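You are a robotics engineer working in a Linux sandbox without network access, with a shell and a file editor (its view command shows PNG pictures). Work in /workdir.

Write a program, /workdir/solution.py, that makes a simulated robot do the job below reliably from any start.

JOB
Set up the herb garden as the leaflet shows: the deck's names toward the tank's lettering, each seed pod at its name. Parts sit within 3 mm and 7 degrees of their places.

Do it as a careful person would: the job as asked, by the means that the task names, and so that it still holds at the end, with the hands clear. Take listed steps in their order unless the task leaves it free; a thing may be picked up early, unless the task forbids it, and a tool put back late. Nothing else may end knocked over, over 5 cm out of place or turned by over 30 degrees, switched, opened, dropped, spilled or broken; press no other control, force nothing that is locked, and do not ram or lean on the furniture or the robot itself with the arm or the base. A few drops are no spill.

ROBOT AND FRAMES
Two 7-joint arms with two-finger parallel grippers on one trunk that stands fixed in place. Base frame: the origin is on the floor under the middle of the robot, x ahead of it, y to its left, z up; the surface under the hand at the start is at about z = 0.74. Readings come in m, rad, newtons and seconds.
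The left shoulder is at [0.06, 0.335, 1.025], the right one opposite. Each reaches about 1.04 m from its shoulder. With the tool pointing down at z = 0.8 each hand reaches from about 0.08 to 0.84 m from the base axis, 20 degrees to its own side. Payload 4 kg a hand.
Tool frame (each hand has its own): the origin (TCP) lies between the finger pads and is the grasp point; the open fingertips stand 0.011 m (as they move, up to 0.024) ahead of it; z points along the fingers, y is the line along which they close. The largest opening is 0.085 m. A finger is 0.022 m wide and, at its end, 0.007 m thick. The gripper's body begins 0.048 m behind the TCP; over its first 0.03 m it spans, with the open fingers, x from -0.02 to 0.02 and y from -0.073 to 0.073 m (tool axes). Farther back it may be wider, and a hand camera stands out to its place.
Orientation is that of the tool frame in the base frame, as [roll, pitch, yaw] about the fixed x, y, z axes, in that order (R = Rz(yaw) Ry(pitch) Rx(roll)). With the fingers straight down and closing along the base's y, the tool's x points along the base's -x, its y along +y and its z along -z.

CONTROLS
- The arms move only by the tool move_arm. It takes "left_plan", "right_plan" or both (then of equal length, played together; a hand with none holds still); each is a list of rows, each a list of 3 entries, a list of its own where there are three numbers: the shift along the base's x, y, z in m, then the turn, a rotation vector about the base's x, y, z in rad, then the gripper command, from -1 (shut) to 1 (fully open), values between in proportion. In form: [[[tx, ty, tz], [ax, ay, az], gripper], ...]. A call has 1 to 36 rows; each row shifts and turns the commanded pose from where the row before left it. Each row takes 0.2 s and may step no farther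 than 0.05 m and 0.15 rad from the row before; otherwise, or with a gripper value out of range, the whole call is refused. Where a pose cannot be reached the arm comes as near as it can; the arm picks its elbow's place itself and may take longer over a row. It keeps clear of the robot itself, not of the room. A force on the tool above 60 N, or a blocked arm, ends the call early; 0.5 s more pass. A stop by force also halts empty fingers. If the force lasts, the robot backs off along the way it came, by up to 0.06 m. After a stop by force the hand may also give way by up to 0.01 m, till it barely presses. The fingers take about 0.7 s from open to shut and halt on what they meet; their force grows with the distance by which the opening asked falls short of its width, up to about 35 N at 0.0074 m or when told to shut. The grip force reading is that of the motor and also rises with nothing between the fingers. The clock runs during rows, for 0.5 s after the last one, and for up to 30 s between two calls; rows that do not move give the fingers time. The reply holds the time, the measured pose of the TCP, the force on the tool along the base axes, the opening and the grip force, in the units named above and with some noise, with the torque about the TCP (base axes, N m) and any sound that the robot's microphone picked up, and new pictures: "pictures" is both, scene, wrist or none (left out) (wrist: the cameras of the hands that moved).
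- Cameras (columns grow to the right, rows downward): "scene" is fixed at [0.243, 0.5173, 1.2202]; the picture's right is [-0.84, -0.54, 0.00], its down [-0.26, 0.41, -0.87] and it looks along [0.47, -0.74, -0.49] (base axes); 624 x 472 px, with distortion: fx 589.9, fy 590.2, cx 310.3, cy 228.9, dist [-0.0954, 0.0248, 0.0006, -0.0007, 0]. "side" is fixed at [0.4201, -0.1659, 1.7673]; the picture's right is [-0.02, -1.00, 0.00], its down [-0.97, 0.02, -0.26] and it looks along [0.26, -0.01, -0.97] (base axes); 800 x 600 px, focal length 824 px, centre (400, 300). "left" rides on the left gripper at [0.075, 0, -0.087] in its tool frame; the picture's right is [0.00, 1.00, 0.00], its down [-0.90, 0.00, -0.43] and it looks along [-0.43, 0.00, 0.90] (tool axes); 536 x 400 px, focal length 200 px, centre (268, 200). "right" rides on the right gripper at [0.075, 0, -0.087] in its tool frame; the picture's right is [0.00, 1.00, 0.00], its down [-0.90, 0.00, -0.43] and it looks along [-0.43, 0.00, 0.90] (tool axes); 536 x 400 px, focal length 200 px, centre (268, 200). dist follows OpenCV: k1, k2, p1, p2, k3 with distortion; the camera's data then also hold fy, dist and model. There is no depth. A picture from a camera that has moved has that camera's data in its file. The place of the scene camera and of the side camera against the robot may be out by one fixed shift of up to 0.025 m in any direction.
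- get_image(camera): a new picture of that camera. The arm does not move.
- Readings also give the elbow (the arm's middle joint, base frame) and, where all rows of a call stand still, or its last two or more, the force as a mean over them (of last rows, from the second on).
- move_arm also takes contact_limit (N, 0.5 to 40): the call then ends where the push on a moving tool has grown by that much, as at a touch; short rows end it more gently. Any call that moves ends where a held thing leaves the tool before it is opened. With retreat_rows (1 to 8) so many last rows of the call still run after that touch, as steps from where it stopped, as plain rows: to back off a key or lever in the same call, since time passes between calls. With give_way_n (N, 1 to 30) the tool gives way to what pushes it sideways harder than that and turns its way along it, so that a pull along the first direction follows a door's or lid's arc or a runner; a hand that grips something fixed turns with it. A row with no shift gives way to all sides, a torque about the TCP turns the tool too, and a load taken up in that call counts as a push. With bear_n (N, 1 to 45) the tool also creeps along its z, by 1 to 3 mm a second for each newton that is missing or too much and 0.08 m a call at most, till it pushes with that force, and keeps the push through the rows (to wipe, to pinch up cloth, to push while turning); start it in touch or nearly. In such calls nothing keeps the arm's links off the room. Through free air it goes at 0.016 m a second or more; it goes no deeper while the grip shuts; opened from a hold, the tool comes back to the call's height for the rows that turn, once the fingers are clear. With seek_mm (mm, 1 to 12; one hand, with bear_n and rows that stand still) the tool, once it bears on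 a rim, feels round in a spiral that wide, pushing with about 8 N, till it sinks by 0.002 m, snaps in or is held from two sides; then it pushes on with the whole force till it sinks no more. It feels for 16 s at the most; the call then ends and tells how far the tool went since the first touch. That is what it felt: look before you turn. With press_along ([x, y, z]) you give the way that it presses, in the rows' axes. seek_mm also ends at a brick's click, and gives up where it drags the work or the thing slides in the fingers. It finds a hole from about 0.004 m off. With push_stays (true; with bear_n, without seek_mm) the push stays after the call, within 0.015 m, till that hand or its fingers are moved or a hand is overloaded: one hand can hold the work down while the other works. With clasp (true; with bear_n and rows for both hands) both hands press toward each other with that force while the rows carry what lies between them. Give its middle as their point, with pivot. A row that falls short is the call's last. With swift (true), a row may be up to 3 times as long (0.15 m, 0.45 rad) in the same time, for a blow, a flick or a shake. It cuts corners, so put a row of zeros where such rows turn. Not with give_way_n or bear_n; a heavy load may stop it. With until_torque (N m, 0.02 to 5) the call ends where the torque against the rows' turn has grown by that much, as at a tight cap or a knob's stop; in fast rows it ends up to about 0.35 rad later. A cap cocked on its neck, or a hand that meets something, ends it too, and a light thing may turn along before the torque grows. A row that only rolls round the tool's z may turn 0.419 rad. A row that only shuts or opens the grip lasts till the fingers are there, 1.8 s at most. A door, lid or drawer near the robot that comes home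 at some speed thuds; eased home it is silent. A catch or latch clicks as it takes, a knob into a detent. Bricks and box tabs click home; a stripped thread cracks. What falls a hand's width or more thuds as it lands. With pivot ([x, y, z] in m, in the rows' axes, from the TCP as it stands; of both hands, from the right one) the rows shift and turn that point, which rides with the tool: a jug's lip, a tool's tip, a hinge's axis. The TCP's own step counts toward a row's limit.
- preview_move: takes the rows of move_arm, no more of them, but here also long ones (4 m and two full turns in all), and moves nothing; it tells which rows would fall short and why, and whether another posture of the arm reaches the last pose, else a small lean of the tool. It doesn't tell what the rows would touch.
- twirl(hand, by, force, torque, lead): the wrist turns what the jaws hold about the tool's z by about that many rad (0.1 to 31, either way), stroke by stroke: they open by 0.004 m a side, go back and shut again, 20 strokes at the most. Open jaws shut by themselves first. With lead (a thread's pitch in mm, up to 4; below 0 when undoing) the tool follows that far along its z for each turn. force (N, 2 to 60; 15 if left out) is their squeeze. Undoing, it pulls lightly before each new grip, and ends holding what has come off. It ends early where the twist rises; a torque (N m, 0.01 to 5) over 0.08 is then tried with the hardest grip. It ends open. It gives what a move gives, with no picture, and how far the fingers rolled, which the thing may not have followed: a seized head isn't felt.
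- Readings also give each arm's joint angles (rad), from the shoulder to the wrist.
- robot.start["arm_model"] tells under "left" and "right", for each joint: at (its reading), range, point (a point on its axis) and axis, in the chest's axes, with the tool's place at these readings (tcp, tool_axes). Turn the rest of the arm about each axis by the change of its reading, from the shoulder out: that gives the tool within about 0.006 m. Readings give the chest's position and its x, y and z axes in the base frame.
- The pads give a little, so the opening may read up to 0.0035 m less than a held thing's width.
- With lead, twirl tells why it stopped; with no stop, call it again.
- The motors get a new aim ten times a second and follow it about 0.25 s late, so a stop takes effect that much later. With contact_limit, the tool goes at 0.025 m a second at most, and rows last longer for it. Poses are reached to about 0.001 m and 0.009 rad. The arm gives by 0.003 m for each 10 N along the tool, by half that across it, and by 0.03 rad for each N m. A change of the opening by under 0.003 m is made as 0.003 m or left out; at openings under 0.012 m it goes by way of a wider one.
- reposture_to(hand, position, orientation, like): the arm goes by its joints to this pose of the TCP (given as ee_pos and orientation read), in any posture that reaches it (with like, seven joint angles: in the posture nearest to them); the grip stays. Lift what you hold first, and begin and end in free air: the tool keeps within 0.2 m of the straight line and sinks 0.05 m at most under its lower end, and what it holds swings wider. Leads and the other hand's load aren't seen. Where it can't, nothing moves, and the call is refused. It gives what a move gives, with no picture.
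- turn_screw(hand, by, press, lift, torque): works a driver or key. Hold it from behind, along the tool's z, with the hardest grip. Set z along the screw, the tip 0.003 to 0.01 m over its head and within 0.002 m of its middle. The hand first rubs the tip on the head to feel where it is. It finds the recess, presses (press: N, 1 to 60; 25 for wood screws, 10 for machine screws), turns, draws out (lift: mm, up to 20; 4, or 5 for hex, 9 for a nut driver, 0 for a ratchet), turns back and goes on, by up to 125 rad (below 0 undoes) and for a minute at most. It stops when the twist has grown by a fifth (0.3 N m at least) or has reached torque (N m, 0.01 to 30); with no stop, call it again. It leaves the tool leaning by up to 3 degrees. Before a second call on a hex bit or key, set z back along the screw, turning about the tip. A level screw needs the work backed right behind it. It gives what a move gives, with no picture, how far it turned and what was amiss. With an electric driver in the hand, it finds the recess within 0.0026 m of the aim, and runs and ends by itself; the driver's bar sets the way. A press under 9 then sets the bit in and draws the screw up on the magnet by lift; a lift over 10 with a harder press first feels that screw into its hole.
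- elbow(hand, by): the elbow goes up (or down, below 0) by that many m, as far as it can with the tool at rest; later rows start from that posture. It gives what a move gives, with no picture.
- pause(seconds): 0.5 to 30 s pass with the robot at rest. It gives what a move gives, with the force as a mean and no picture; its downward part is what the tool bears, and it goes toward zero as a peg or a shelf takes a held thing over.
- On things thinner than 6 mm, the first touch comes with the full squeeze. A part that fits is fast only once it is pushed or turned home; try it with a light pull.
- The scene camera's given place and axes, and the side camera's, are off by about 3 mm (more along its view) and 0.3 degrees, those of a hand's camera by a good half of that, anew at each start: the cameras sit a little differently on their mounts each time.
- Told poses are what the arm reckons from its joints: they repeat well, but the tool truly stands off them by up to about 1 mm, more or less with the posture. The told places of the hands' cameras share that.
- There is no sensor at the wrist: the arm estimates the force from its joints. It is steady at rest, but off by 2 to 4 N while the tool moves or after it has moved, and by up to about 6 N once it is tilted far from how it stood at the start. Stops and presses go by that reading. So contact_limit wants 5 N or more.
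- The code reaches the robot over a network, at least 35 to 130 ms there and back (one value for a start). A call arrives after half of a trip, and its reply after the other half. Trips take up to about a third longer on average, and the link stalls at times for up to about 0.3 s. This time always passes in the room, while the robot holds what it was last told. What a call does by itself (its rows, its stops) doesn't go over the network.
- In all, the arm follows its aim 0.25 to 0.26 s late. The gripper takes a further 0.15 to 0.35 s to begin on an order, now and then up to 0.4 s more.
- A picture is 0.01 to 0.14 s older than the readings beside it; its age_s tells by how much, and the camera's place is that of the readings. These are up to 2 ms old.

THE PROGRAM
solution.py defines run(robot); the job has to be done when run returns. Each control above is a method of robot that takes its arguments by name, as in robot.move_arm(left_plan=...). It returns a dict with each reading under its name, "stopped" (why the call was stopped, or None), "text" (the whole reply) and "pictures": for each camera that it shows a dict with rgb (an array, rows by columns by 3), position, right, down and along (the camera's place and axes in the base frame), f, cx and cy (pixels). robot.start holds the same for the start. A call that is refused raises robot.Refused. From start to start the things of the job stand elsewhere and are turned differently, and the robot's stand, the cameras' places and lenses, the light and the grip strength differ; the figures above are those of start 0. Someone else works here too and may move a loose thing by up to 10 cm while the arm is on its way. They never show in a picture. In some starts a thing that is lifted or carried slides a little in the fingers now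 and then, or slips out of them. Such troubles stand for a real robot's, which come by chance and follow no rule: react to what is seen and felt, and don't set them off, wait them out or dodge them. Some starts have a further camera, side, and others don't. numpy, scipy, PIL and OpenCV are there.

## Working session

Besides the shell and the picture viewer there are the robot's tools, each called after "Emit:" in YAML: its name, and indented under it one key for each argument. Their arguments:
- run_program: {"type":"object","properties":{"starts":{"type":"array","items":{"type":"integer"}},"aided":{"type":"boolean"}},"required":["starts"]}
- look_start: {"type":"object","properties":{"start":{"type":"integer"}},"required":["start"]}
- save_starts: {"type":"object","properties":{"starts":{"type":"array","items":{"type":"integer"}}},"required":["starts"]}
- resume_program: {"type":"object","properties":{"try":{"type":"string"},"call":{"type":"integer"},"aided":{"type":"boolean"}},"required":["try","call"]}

Start 0 reads:
time_s: 0.0
left_ee_pos: [0.4323, 0.1564, 1.0826]
left_orientation: [-3.142, 0.0, 3.142]
left_wrist_force: [0.0, 0.0, 0.0]
left_ft_torque: [0.0, 0.0, 0.0]
left_finger_gap: 0.0852
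left_gripper_force: 0.0
left_joint angles: [-0.063, 0.307, -0.688, 1.447, 0.195, 1.456, 2.517]
left_elbow: [0.1829, 0.3448, 1.427]
right_ee_pos: [0.4283, -0.1652, 1.0624]
right_orientation: [-3.141, -0.001, -3.14]
right_wrist_force: [0.0, 0.0, 0.0]
right_ft_torque: [0.0, 0.0, 0.0]
right_finger_gap: 0.0852
right_gripper_force: 0.1
right_joint angles: [-0.147, 0.316, -0.771, 1.522, 0.222, 1.393, 2.503]
right_elbow: [0.1841, -0.3557, 1.426]
chest position: [-0.0001, 0.0002, 1.0248]
chest axes: [[1.0, 0.0, 0.0], [0.0, 1.0, 0.0], [0.0, 0.0, 1.0]]
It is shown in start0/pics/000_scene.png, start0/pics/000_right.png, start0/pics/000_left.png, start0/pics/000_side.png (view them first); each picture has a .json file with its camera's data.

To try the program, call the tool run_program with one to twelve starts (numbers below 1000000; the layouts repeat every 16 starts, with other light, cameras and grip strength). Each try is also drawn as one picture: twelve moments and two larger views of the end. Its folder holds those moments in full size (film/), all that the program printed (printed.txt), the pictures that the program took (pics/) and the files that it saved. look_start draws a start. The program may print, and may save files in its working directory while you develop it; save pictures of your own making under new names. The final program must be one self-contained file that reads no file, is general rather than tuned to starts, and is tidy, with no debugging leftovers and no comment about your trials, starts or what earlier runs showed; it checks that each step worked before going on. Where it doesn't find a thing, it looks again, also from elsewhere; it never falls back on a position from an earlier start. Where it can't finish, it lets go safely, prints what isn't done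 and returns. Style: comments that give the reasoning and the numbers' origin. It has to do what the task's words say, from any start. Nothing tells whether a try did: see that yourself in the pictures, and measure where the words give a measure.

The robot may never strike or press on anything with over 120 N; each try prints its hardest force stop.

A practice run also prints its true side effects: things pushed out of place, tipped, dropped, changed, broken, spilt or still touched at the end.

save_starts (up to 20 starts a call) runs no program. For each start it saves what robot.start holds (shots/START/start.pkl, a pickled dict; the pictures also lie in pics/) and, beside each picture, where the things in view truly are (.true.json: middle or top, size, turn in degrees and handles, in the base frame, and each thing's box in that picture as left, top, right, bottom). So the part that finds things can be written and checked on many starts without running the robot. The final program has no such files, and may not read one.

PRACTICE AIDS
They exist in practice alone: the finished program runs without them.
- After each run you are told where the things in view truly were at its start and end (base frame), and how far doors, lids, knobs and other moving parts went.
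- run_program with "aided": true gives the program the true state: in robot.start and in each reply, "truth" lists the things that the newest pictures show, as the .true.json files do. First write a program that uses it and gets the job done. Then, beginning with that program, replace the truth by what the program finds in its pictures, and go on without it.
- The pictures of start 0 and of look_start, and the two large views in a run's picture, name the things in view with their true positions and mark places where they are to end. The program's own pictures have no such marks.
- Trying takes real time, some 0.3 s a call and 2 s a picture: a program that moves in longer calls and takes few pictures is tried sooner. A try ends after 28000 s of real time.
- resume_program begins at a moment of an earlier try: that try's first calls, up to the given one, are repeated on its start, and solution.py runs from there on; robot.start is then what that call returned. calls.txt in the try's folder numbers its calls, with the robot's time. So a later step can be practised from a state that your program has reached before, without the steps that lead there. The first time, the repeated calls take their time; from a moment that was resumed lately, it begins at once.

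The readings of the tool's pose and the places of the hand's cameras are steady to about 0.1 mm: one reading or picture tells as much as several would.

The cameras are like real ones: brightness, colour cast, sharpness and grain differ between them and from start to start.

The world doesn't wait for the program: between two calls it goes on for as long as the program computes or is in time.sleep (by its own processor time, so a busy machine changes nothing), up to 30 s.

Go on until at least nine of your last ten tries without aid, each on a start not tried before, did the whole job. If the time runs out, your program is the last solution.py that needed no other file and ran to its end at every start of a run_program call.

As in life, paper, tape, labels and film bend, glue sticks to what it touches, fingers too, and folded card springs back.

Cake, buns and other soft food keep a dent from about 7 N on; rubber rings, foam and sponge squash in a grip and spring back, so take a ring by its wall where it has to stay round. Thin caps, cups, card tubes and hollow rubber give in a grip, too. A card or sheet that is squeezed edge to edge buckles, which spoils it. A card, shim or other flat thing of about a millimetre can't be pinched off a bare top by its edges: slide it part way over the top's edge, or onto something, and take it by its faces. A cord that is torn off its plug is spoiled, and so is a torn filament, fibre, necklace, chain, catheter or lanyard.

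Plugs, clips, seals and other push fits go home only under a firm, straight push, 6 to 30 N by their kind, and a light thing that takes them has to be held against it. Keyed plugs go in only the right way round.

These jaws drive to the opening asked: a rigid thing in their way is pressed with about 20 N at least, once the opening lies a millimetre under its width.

```bash
cd /workdir; ls -laR . | head -60; cat start0/pics/*.json; nproc; free -g; python3 -c "import cv2, numpy, scipy; print(cv2.__version__, numpy.__version__, scipy.__version__)"; pip list 2>/dev/null
```

```text
.:
total 16
drwxr-xr-x  4 agent agent 4096 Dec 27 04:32 .
drwxr-xr-x 22 root  root  4096 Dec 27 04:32 ..
drwxr-xr-x  2 agent agent 4096 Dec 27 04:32 pics
drwxr-xr-x  3 agent agent 4096 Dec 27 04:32 start0

./pics:
total 8
drwxr-xr-x 2 agent agent 4096 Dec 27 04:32 .
drwxr-xr-x 4 agent agent 4096 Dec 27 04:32 ..

./start0:
total 12
drwxr-xr-x 3 agent agent 4096 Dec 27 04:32 .
drwxr-xr-x 4 agent agent 4096 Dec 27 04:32 ..
drwxr-xr-x 2 agent agent 4096 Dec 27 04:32 pics

./start0/pics:
total 1800
drwxr-xr-x 2 agent agent   4096 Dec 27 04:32 .
drwxr-xr-x 3 agent agent   4096 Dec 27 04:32 ..
-rw-r--r-- 1 agent agent    195 Jan  1  1970 000_left.json
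-rw-r--r-- 1 agent agent 315690 Jan  1  1970 000_left.png
-rw-r--r-- 1 agent agent    194 Jan  1  1970 000_right.json
-rw-r--r-- 1 agent agent 317407 Jan  1  1970 000_right.png
-rw-r--r-- 1 agent agent    277 Jan  1  1970 000_scene.json
-rw-r--r-- 1 agent agent 473015 Jan  1  1970 000_scene.png
-rw-r--r-- 1 agent agent    199 Jan  1  1970 000_side.json
-rw-r--r-- 1 agent agent 703904 Jan  1  1970 000_side.png
{"position": [0.3571, 0.1567, 1.1704], "right": [-0.0003, 1.0, -0.0002], "down": [0.903, 0.0004, 0.4296], "along": [0.4296, -0.0001, -0.903], "f": 200.2, "cx": 268.0, "cy": 200.0, "age_s": 0.026}{"position": [0.3538, -0.1655, 1.15], "right": [-0.0014, 1.0, 0.0003], "down": [0.9032, 0.0012, 0.4291], "along": [0.4291, 0.0008, -0.9032], "f": 200.2, "cx": 268.0, "cy": 200.0, "age_s": 0.035}{"position": [0.243, 0.5173, 1.2202], "right": [-0.8448, -0.5351, 0.0], "down": [-0.2602, 0.4108, -0.8738], "along": [0.4675, -0.7382, -0.4862], "f": 589.9, "cx": 310.3, "cy": 228.9, "fy": 590.2, "dist": [-0.0954, 0.0248, 0.0006, -0.0007, 0], "model": "radial", "age_s": 0.043}{"position": [0.4201, -0.1659, 1.7673], "right": [-0.0246, -0.9997, 0.0], "down": [-0.966, 0.0238, -0.2573], "along": [0.2572, -0.0063, -0.9663], "f": 824.2, "cx": 400.0, "cy": 300.0, "age_s": 0.043}2
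               total        used        free      shared  buff/cache   available
Mem:               3           0           3           0           0           3
Swap:              0           0           0
4.12.0 2.3.5 1.16.1
```

View /workdir/start0/pics/000_scene.png

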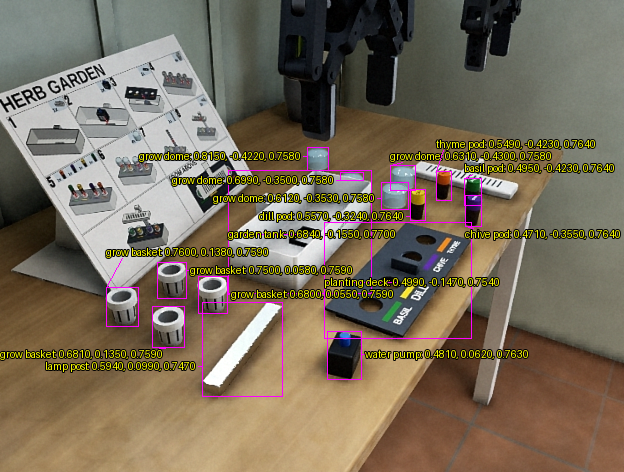

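View /workdir/start0/pics/000_side.png

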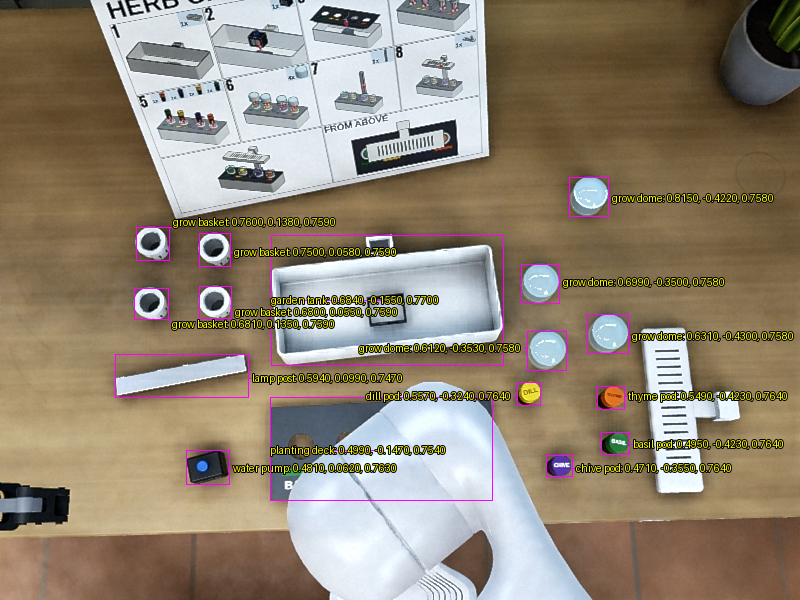

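View /workdir/start0/pics/000_left.png

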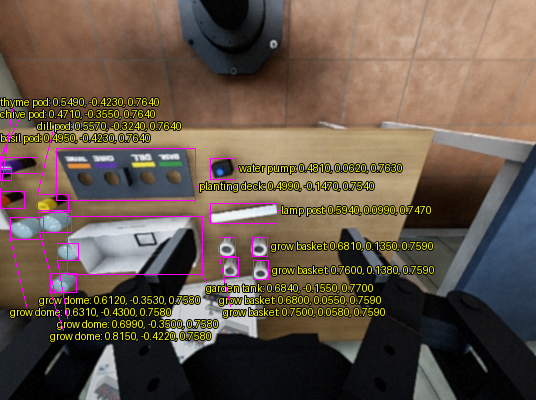

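View /workdir/start0/pics/000_right.png

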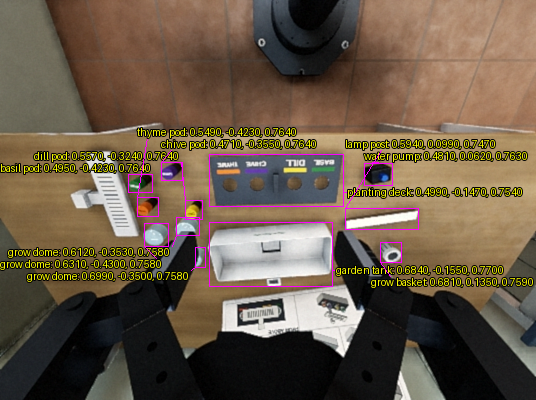

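Emit:
save_starts:
  starts: [0,1,2,3,4,5,6,7,8,9,10,11,12,13,14,15]

```text
shots/0: start.pkl, pics/000_scene.true.json, pics/000_right.true.json, pics/000_left.true.json, pics/000_side.true.json
shots/1: start.pkl, pics/000_scene.true.json, pics/000_right.true.json, pics/000_left.true.json, pics/000_side.true.json
shots/2: start.pkl, pics/000_scene.true.json, pics/000_right.true.json, pics/000_left.true.json, pics/000_side.true.json
shots/3: start.pkl, pics/000_scene.true.json, pics/000_right.true.json, pics/000_left.true.json, pics/000_side.true.json
shots/4: start.pkl, pics/000_scene.true.json, pics/000_right.true.json, pics/000_left.true.json, pics/000_side.true.json
shots/5: start.pkl, pics/000_scene.true.json, pics/000_right.true.json, pics/000_left.true.json, pics/000_side.true.json
shots/6: start.pkl, pics/000_scene.true.json, pics/000_right.true.json, pics/000_left.true.json, pics/000_side.true.json
shots/7: start.pkl, pics/000_scene.true.json, pics/000_right.true.json, pics/000_left.true.json, pics/000_side.true.json
shots/8: start.pkl, pics/000_scene.true.json, pics/000_right.true.json, pics/000_left.true.json, pics/000_side.true.json
shots/9: start.pkl, pics/000_scene.true.json, pics/000_right.true.json, pics/000_left.true.json, pics/000_side.true.json
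shots/10: start.pkl, pics/000_scene.true.json, pics/000_right.true.json, pics/000_left.true.json, pics/000_side.true.json
shots/11: start.pkl, pics/000_scene.true.json, pics/000_right.true.json, pics/000_left.true.json, pics/000_side.true.json
shots/12: start.pkl, pics/000_scene.true.json, pics/000_right.true.json, pics/000_left.true.json, pics/000_side.true.json
shots/13: start.pkl, pics/000_scene.true.json, pics/000_right.true.json, pics/000_left.true.json, pics/000_side.true.json
shots/14: start.pkl, pics/000_scene.true.json, pics/000_right.true.json, pics/000_left.true.json, pics/000_side.true.json
shots/15: start.pkl, pics/000_scene.true.json, pics/000_right.true.json, pics/000_left.true.json, pics/000_side.true.json
```

```bash
cd /workdir; ls -R shots/0 shots/1; cat shots/0/pics/000_side.true.json; echo; cat shots/0/pics/000_scene.true.json; python3 -c "
import pickle
s=pickle.load(open('shots/0/start.pkl','rb'))
for k,v in s.items():
    if k=='pictures':
        for c,p in v.items(): print(c,{a:(b if a!='rgb' else b.shape) for a,b in p.items()})
    else: print(k,':',v)
"
```

```text
shots/0:
pics
start.pkl

shots/0/pics:
000_left.json
000_left.png
000_left.true.json
000_right.json
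000_right.png
000_right.true.json
000_scene.json
000_scene.png
000_scene.true.json
000_side.json
000_side.png
000_side.true.json

shots/1:
pics
start.pkl

shots/1/pics:
000_left.json
000_left.png
000_left.true.json
000_right.json
000_right.png
000_right.true.json
000_scene.json
000_scene.png
000_scene.true.json
000_side.json
000_side.png
000_side.true.json
{"time_s": 0.0, "things": [{"name": "garden tank", "centre": [0.684, -0.155, 0.77], "size": [0.27, 0.136, 0.06], "yaw": -85.0, "tilt": 0, "foot_top_z": [0.74, 0.8], "box": [271, 235, 503, 365]}, {"name": "water pump", "centre": [0.481, 0.062, 0.763], "size": [0.04, 0.03, 0.046], "yaw": -77.0, "tilt": 0, "foot_top_z": [0.74, 0.786], "box": [186, 450, 229, 484]}, {"name": "planting deck", "centre": [0.499, -0.147, 0.754], "size": [0.27, 0.11, 0.029], "yaw": -89.0, "tilt": 0, "foot_top_z": [0.74, 0.769], "box": [270, 397, 492, 500]}, {"name": "grow basket", "centre": [0.68, 0.055, 0.759], "size": [0.036, 0.036, 0.038], "yaw": -83.0, "tilt": 0, "foot_top_z": [0.74, 0.778], "box": [199, 286, 231, 318]}, {"name": "basil pod", "centre": [0.495, -0.423, 0.764], "size": [0.023, 0.023, 0.048], "yaw": -103.0, "tilt": 0, "foot_top_z": [0.74, 0.788], "box": [601, 432, 629, 454]}, {"name": "grow dome", "centre": [0.612, -0.353, 0.758], "size": [0.044, 0.044, 0.037], "yaw": -82.0, "tilt": 0, "foot_top_z": [0.74, 0.777], "box": [527, 331, 566, 370]}, {"name": "grow basket", "centre": [0.681, 0.135, 0.759], "size": [0.036, 0.036, 0.038], "yaw": -99.0, "tilt": 0, "foot_top_z": [0.74, 0.778], "box": [134, 288, 168, 319]}, {"name": "dill pod", "centre": [0.557, -0.324, 0.764], "size": [0.023, 0.023, 0.048], "yaw": -77.0, "tilt": 0, "foot_top_z": [0.74, 0.788], "box": [517, 382, 540, 405]}, {"name": "grow dome", "centre": [0.631, -0.43, 0.758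], "size": [0.044, 0.044, 0.037], "yaw": -94.0, "tilt": 0, "foot_top_z": [0.74, 0.777], "box": [587, 314, 628, 353]}, {"name": "grow basket", "centre": [0.75, 0.058, 0.759], "size": [0.036, 0.036, 0.038], "yaw": -72.0, "tilt": 0, "foot_top_z": [0.74, 0.778], "box": [199, 233, 230, 266]}, {"name": "chive pod", "centre": [0.471, -0.355, 0.764], "size": [0.023, 0.023, 0.048], "yaw": -91.0, "tilt": 0, "foot_top_z": [0.74, 0.788], "box": [546, 455, 572, 476]}, {"name": "grow dome", "centre": [0.699, -0.35, 0.758], "size": [0.044, 0.044, 0.037], "yaw": -92.0, "tilt": 0, "foot_top_z": [0.74, 0.777], "box": [521, 264, 559, 303]}, {"name": "grow basket", "centre": [0.76, 0.138, 0.759], "size": [0.036, 0.036, 0.038], "yaw": -110.0, "tilt": 0, "foot_top_z": [0.74, 0.778], "box": [136, 227, 169, 260]}, {"name": "thyme pod", "centre": [0.549, -0.423, 0.764], "size": [0.023, 0.023, 0.048], "yaw": -100.0, "tilt": 0, "foot_top_z": [0.74, 0.788], "box": [597, 386, 624, 409]}, {"name": "grow dome", "centre": [0.815, -0.422, 0.758], "size": [0.044, 0.044, 0.037], "yaw": -57.0, "tilt": 0, "foot_top_z": [0.74, 0.777], "box": [569, 177, 608, 216]}, {"name": "lamp post", "centre": [0.594, 0.099, 0.747], "size": [0.022, 0.014, 0.16], "yaw": 9.0, "tilt": 90, "foot_top_z": [0.74, 0.754], "box": [115, 354, 248, 397]}]}
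{"time_s": 0.0, "things": [{"name": "garden tank", "centre": [0.684, -0.155, 0.77], "size": [0.27, 0.136, 0.06], "yaw": -85.0, "tilt": 0, "foot_top_z": [0.74, 0.8], "box": [228, 170, 371, 293]}, {"name": "water pump", "centre": [0.481, 0.062, 0.763], "size": [0.04, 0.03, 0.046], "yaw": -77.0, "tilt": 0, "foot_top_z": [0.74, 0.786], "box": [327, 331, 361, 379]}, {"name": "planting deck", "centre": [0.499, -0.147, 0.754], "size": [0.27, 0.11, 0.029], "yaw": -89.0, "tilt": 0, "foot_top_z": [0.74, 0.769], "box": [324, 222, 471, 338]}, {"name": "grow basket", "centre": [0.68, 0.055, 0.759], "size": [0.036, 0.036, 0.038], "yaw": -83.0, "tilt": 0, "foot_top_z": [0.74, 0.778], "box": [198, 276, 227, 313]}, {"name": "basil pod", "centre": [0.495, -0.423, 0.764], "size": [0.023, 0.023, 0.048], "yaw": -103.0, "tilt": 0, "foot_top_z": [0.74, 0.788], "box": [464, 178, 481, 205]}, {"name": "grow dome", "centre": [0.612, -0.353, 0.758], "size": [0.044, 0.044, 0.037], "yaw": -82.0, "tilt": 0, "foot_top_z": [0.74, 0.777], "box": [381, 182, 408, 209]}, {"name": "grow basket", "centre": [0.681, 0.135, 0.759], "size": [0.036, 0.036, 0.038], "yaw": -99.0, "tilt": 0, "foot_top_z": [0.74, 0.778], "box": [152, 306, 184, 347]}, {"name": "dill pod", "centre": [0.557, -0.324, 0.764], "size": [0.023, 0.023, 0.048], "yaw": -77.0, "tilt": 0, "foot_top_z": [0.74, 0.788], "box": [410, 189, 425, 220]}, {"name": "grow dome", "centre": [0.631, -0.43, 0.758], "size": [0.044, 0.044, 0.037], "yaw": -94.0, "tilt": 0, "foot_top_z": [0.74, 0.777], "box": [390, 165, 415, 190]}, {"name": "grow basket", "centre": [0.75, 0.058, 0.759], "size": [0.036, 0.036, 0.038], "yaw": -72.0, "tilt": 0, "foot_top_z": [0.74, 0.778], "box": [157, 262, 186, 298]}, {"name": "chive pod", "centre": [0.471, -0.355, 0.764], "size": [0.023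, 0.023, 0.048], "yaw": -91.0, "tilt": 0, "foot_top_z": [0.74, 0.788], "box": [465, 195, 481, 226]}, {"name": "grow dome", "centre": [0.699, -0.35, 0.758], "size": [0.044, 0.044, 0.037], "yaw": -92.0, "tilt": 0, "foot_top_z": [0.74, 0.777], "box": [340, 172, 363, 180]}, {"name": "grow basket", "centre": [0.76, 0.138, 0.759], "size": [0.036, 0.036, 0.038], "yaw": -110.0, "tilt": 0, "foot_top_z": [0.74, 0.778], "box": [106, 287, 138, 326]}, {"name": "thyme pod", "centre": [0.549, -0.423, 0.764], "size": [0.023, 0.023, 0.048], "yaw": -100.0, "tilt": 0, "foot_top_z": [0.74, 0.788], "box": [436, 171, 451, 200]}, {"name": "grow dome", "centre": [0.815, -0.422, 0.758], "size": [0.044, 0.044, 0.037], "yaw": -57.0, "tilt": 0, "foot_top_z": [0.74, 0.777], "box": [307, 147, 328, 170]}, {"name": "lamp post", "centre": [0.594, 0.099, 0.747], "size": [0.022, 0.014, 0.16], "yaw": 9.0, "tilt": 90, "foot_top_z": [0.74, 0.754], "box": [202, 302, 282, 396]}]}stopped : None
text : time_s: 0.0
left_ee_pos: [0.4323, 0.1564, 1.0826]
left_orientation: [-3.142, 0.0, 3.142]
left_wrist_force: [0.0, 0.0, 0.0]
left_ft_torque: [0.0, 0.0, 0.0]
left_finger_gap: 0.0852
left_gripper_force: 0.0
left_joint angles: [-0.063, 0.307, -0.688, 1.447, 0.195, 1.456, 2.517]
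left_elbow: [0.1829, 0.3448, 1.427]
right_ee_pos: [0.4283, -0.1652, 1.0624]
right_orientation: [-3.141, -0.001, -3.14]
right_wrist_force: [0.0, 0.0, 0.0]
right_ft_torque: [0.0, 0.0, 0.0]
right_finger_gap: 0.0852
right_gripper_force: 0.1
right_joint angles: [-0.147, 0.316, -0.771, 1.522, 0.222, 1.393, 2.503]
right_elbow: [0.1841, -0.3557, 1.426]
chest position: [-0.0001, 0.0002, 1.0248]
chest axes: [[1.0, 0.0, 0.0], [0.0, 1.0, 0.0], [0.0, 0.0, 1.0]]
time_s : 0.0
left_ee_pos : [0.4323, 0.1564, 1.0826]
left_orientation : [-3.142, 0.0, 3.142]
left_wrist_force : [0.0, 0.0, 0.0]
left_ft_torque : [0.0, 0.0, 0.0]
left_finger_gap : 0.0852
left_gripper_force : 0.0
left_joint angles : [-0.063, 0.307, -0.688, 1.447, 0.195, 1.456, 2.517]
left_elbow : [0.1829, 0.3448, 1.427]
right_ee_pos : [0.4283, -0.1652, 1.0624]
right_orientation : [-3.141, -0.001, -3.14]
right_wrist_force : [0.0, 0.0, 0.0]
right_ft_torque : [0.0, 0.0, 0.0]
right_finger_gap : 0.0852
right_gripper_force : 0.1
right_joint angles : [-0.147, 0.316, -0.771, 1.522, 0.222, 1.393, 2.503]
right_elbow : [0.1841, -0.3557, 1.426]
chest position : [-0.0001, 0.0002, 1.0248]
chest axes : [[1.0, 0.0, 0.0], [0.0, 1.0, 0.0], [0.0, 0.0, 1.0]]
scene {'position': array([0.243 , 0.5173, 1.2202]), 'right': array([-0.8448, -0.5351,  0.    ]), 'down': array([-0.2602,  0.4108, -0.8738]), 'along': array([ 0.4675, -0.7382, -0.4862]), 'f': 589.9, 'cx': 310.3, 'cy': 228.9, 'fy': 590.2, 'dist': array([-0.0954,  0.0248,  0.0006, -0.0007,  0.    ]), 'model': 'radial', 'age_s': 0.043, 'rgb': (472, 624, 3)}
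right {'position': array([ 0.3538, -0.1655,  1.15  ]), 'right': array([-1.4e-03,  1.0e+00,  3.0e-04]), 'down': array([0.9032, 0.0012, 0.4291]), 'along': array([ 4.291e-01,  8.000e-04, -9.032e-01]), 'f': 200.2, 'cx': 268.0, 'cy': 200.0, 'age_s': 0.035, 'rgb': (400, 536, 3)}
left {'position': array([0.3571, 0.1567, 1.1704]), 'right': array([-3.e-04,  1.e+00, -2.e-04]), 'down': array([9.030e-01, 4.000e-04, 4.296e-01]), 'along': array([ 4.296e-01, -1.000e-04, -9.030e-01]), 'f': 200.2, 'cx': 268.0, 'cy': 200.0, 'age_s': 0.026, 'rgb': (400, 536, 3)}
side {'position': array([ 0.4201, -0.1659,  1.7673]), 'right': array([-0.0246, -0.9997,  0.    ]), 'down': array([-0.966 ,  0.0238, -0.2573]), 'along': array([ 0.2572, -0.0063, -0.9663]), 'f': 824.2, 'cx': 400.0, 'cy': 300.0, 'age_s': 0.043, 'rgb': (600, 800, 3)}
arm_model : {'left': {'at': [-0.06266, 0.30753, -0.68818, 1.44723, 0.19478, 1.45595, 2.51659], 'range': [[-3.05433, 3.05433], [-2.19911, 2.19911], [-3.05433, 3.05433], [0.03491, 2.53073], [-3.05433, 3.05433], [-2.04204, 2.04204], [-3.05433, 3.05433]], 'point': [[0.06, 0.33, -0.1284], [0.0597, 0.3354, 0.0], [0.1228, 0.3457, 0.2005], [0.1829, 0.3446, 0.4022], [0.3473, 0.2183, 0.3796], [0.4326, 0.1566, 0.3674], [0.4324, 0.1565, 0.2]], 'axis': [[0.0, 0.0, -1.0], [-0.0627, 0.998, 0.0], [0.3022, 0.019, 0.9531], [0.5557, 0.8088, -0.1923], [0.8059, -0.5809, -0.1147], [0.5848, 0.8112, -0.0001], [-0.0001, 0.0, -1.0]], 'slides': [False, False, False, False, False, False, False], 'tcp': [0.4324, 0.1565, 0.0579], 'tool_axes': [[-1.0, -0.0004, 0.0001], [-0.0004, 1.0, 0.0], [-0.0001, 0.0, -1.0]]}, 'right': {'at': [-0.14661, 0.31643, -0.77213, 1.5228, 0.22131, 1.3933, 2.50298], 'range': [[-3.05433, 3.05433], [-2.19911, 2.19911], [-3.05433, 3.05433], [0.03491, 2.53073], [-3.05433, 3.05433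], [-2.04204, 2.04204], [-3.05433, 3.05433]], 'point': [[0.06, -0.33, -0.1284], [0.0592, -0.3353, 0.0], [0.123, -0.3512, 0.1999], [0.1843, -0.3556, 0.4013], [0.3453, -0.228, 0.3658], [0.4288, -0.1656, 0.347], [0.4285, -0.1653, 0.1795]], 'axis': [[0.0, 0.0, 1.0], [0.1462, 0.9893, 0.0], [-0.3078, 0.0455, -0.9504], [-0.5512, 0.8056, 0.2171], [-0.7894, -0.5878, 0.177], [-0.5971, 0.8022, 0.001], [0.001, -0.0005, 1.0]], 'slides': [False, False, False, False, False, False, False], 'tcp': [0.4284, -0.1653, 0.0375], 'tool_axes': [[-1.0, -0.0012, 0.001], [-0.0012, 1.0, 0.0005], [-0.001, 0.0005, -1.0]]}}
```

```bash
cd /workdir; mkdir -p v; cat > mont.py <<'E'
import sys,cv2,numpy as np
def mont(files,out,cols=2,scale=1.0,labels=None):
    ims=[cv2.imread(f) if isinstance(f,str) else f for f in files]
    ims=[cv2.resize(i,None,fx=scale,fy=scale,interpolation=cv2.INTER_CUBIC if scale>1 else cv2.INTER_AREA) for i in ims]
    h=max(i.shape[0] for i in ims);w=max(i.shape[1] for i in ims)
    rows=(len(ims)+cols-1)//cols
    o=np.zeros((rows*h,cols*w,3),np.uint8)
    for k,i in enumerate(ims):
        r,c=divmod(k,cols);o[r*h:r*h+i.shape[0],c*w:c*w+i.shape[1]]=i
        t=labels[k] if labels else (files[k][-30:] if isinstance(files[k],str) else str(k))
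        cv2.putText(o,t,(c*w+3,r*h+14),0,0.5,(0,255,255),1)
    cv2.imwrite(out,o)
if __name__=='__main__':
    mont(sys.argv[4:],sys.argv[1],int(sys.argv[2]),float(sys.argv[3]))
E
python3 mont.py v/a.png 2 1 shots/{0,1,2,3}/pics/000_side.png
python3 mont.py v/b.png 4 0.6 shots/{4,5,6,7,8,9,10,11,12,13,14,15}/pics/000_side.png
python3 -c "
import cv2
i=cv2.imread('shots/0/pics/000_side.png')[0:230,80:510]; cv2.imwrite('v/c.png',cv2.resize(i,None,fx=4,fy=4,interpolation=cv2.INTER_CUBIC))
"
```

```text
(no output)
```

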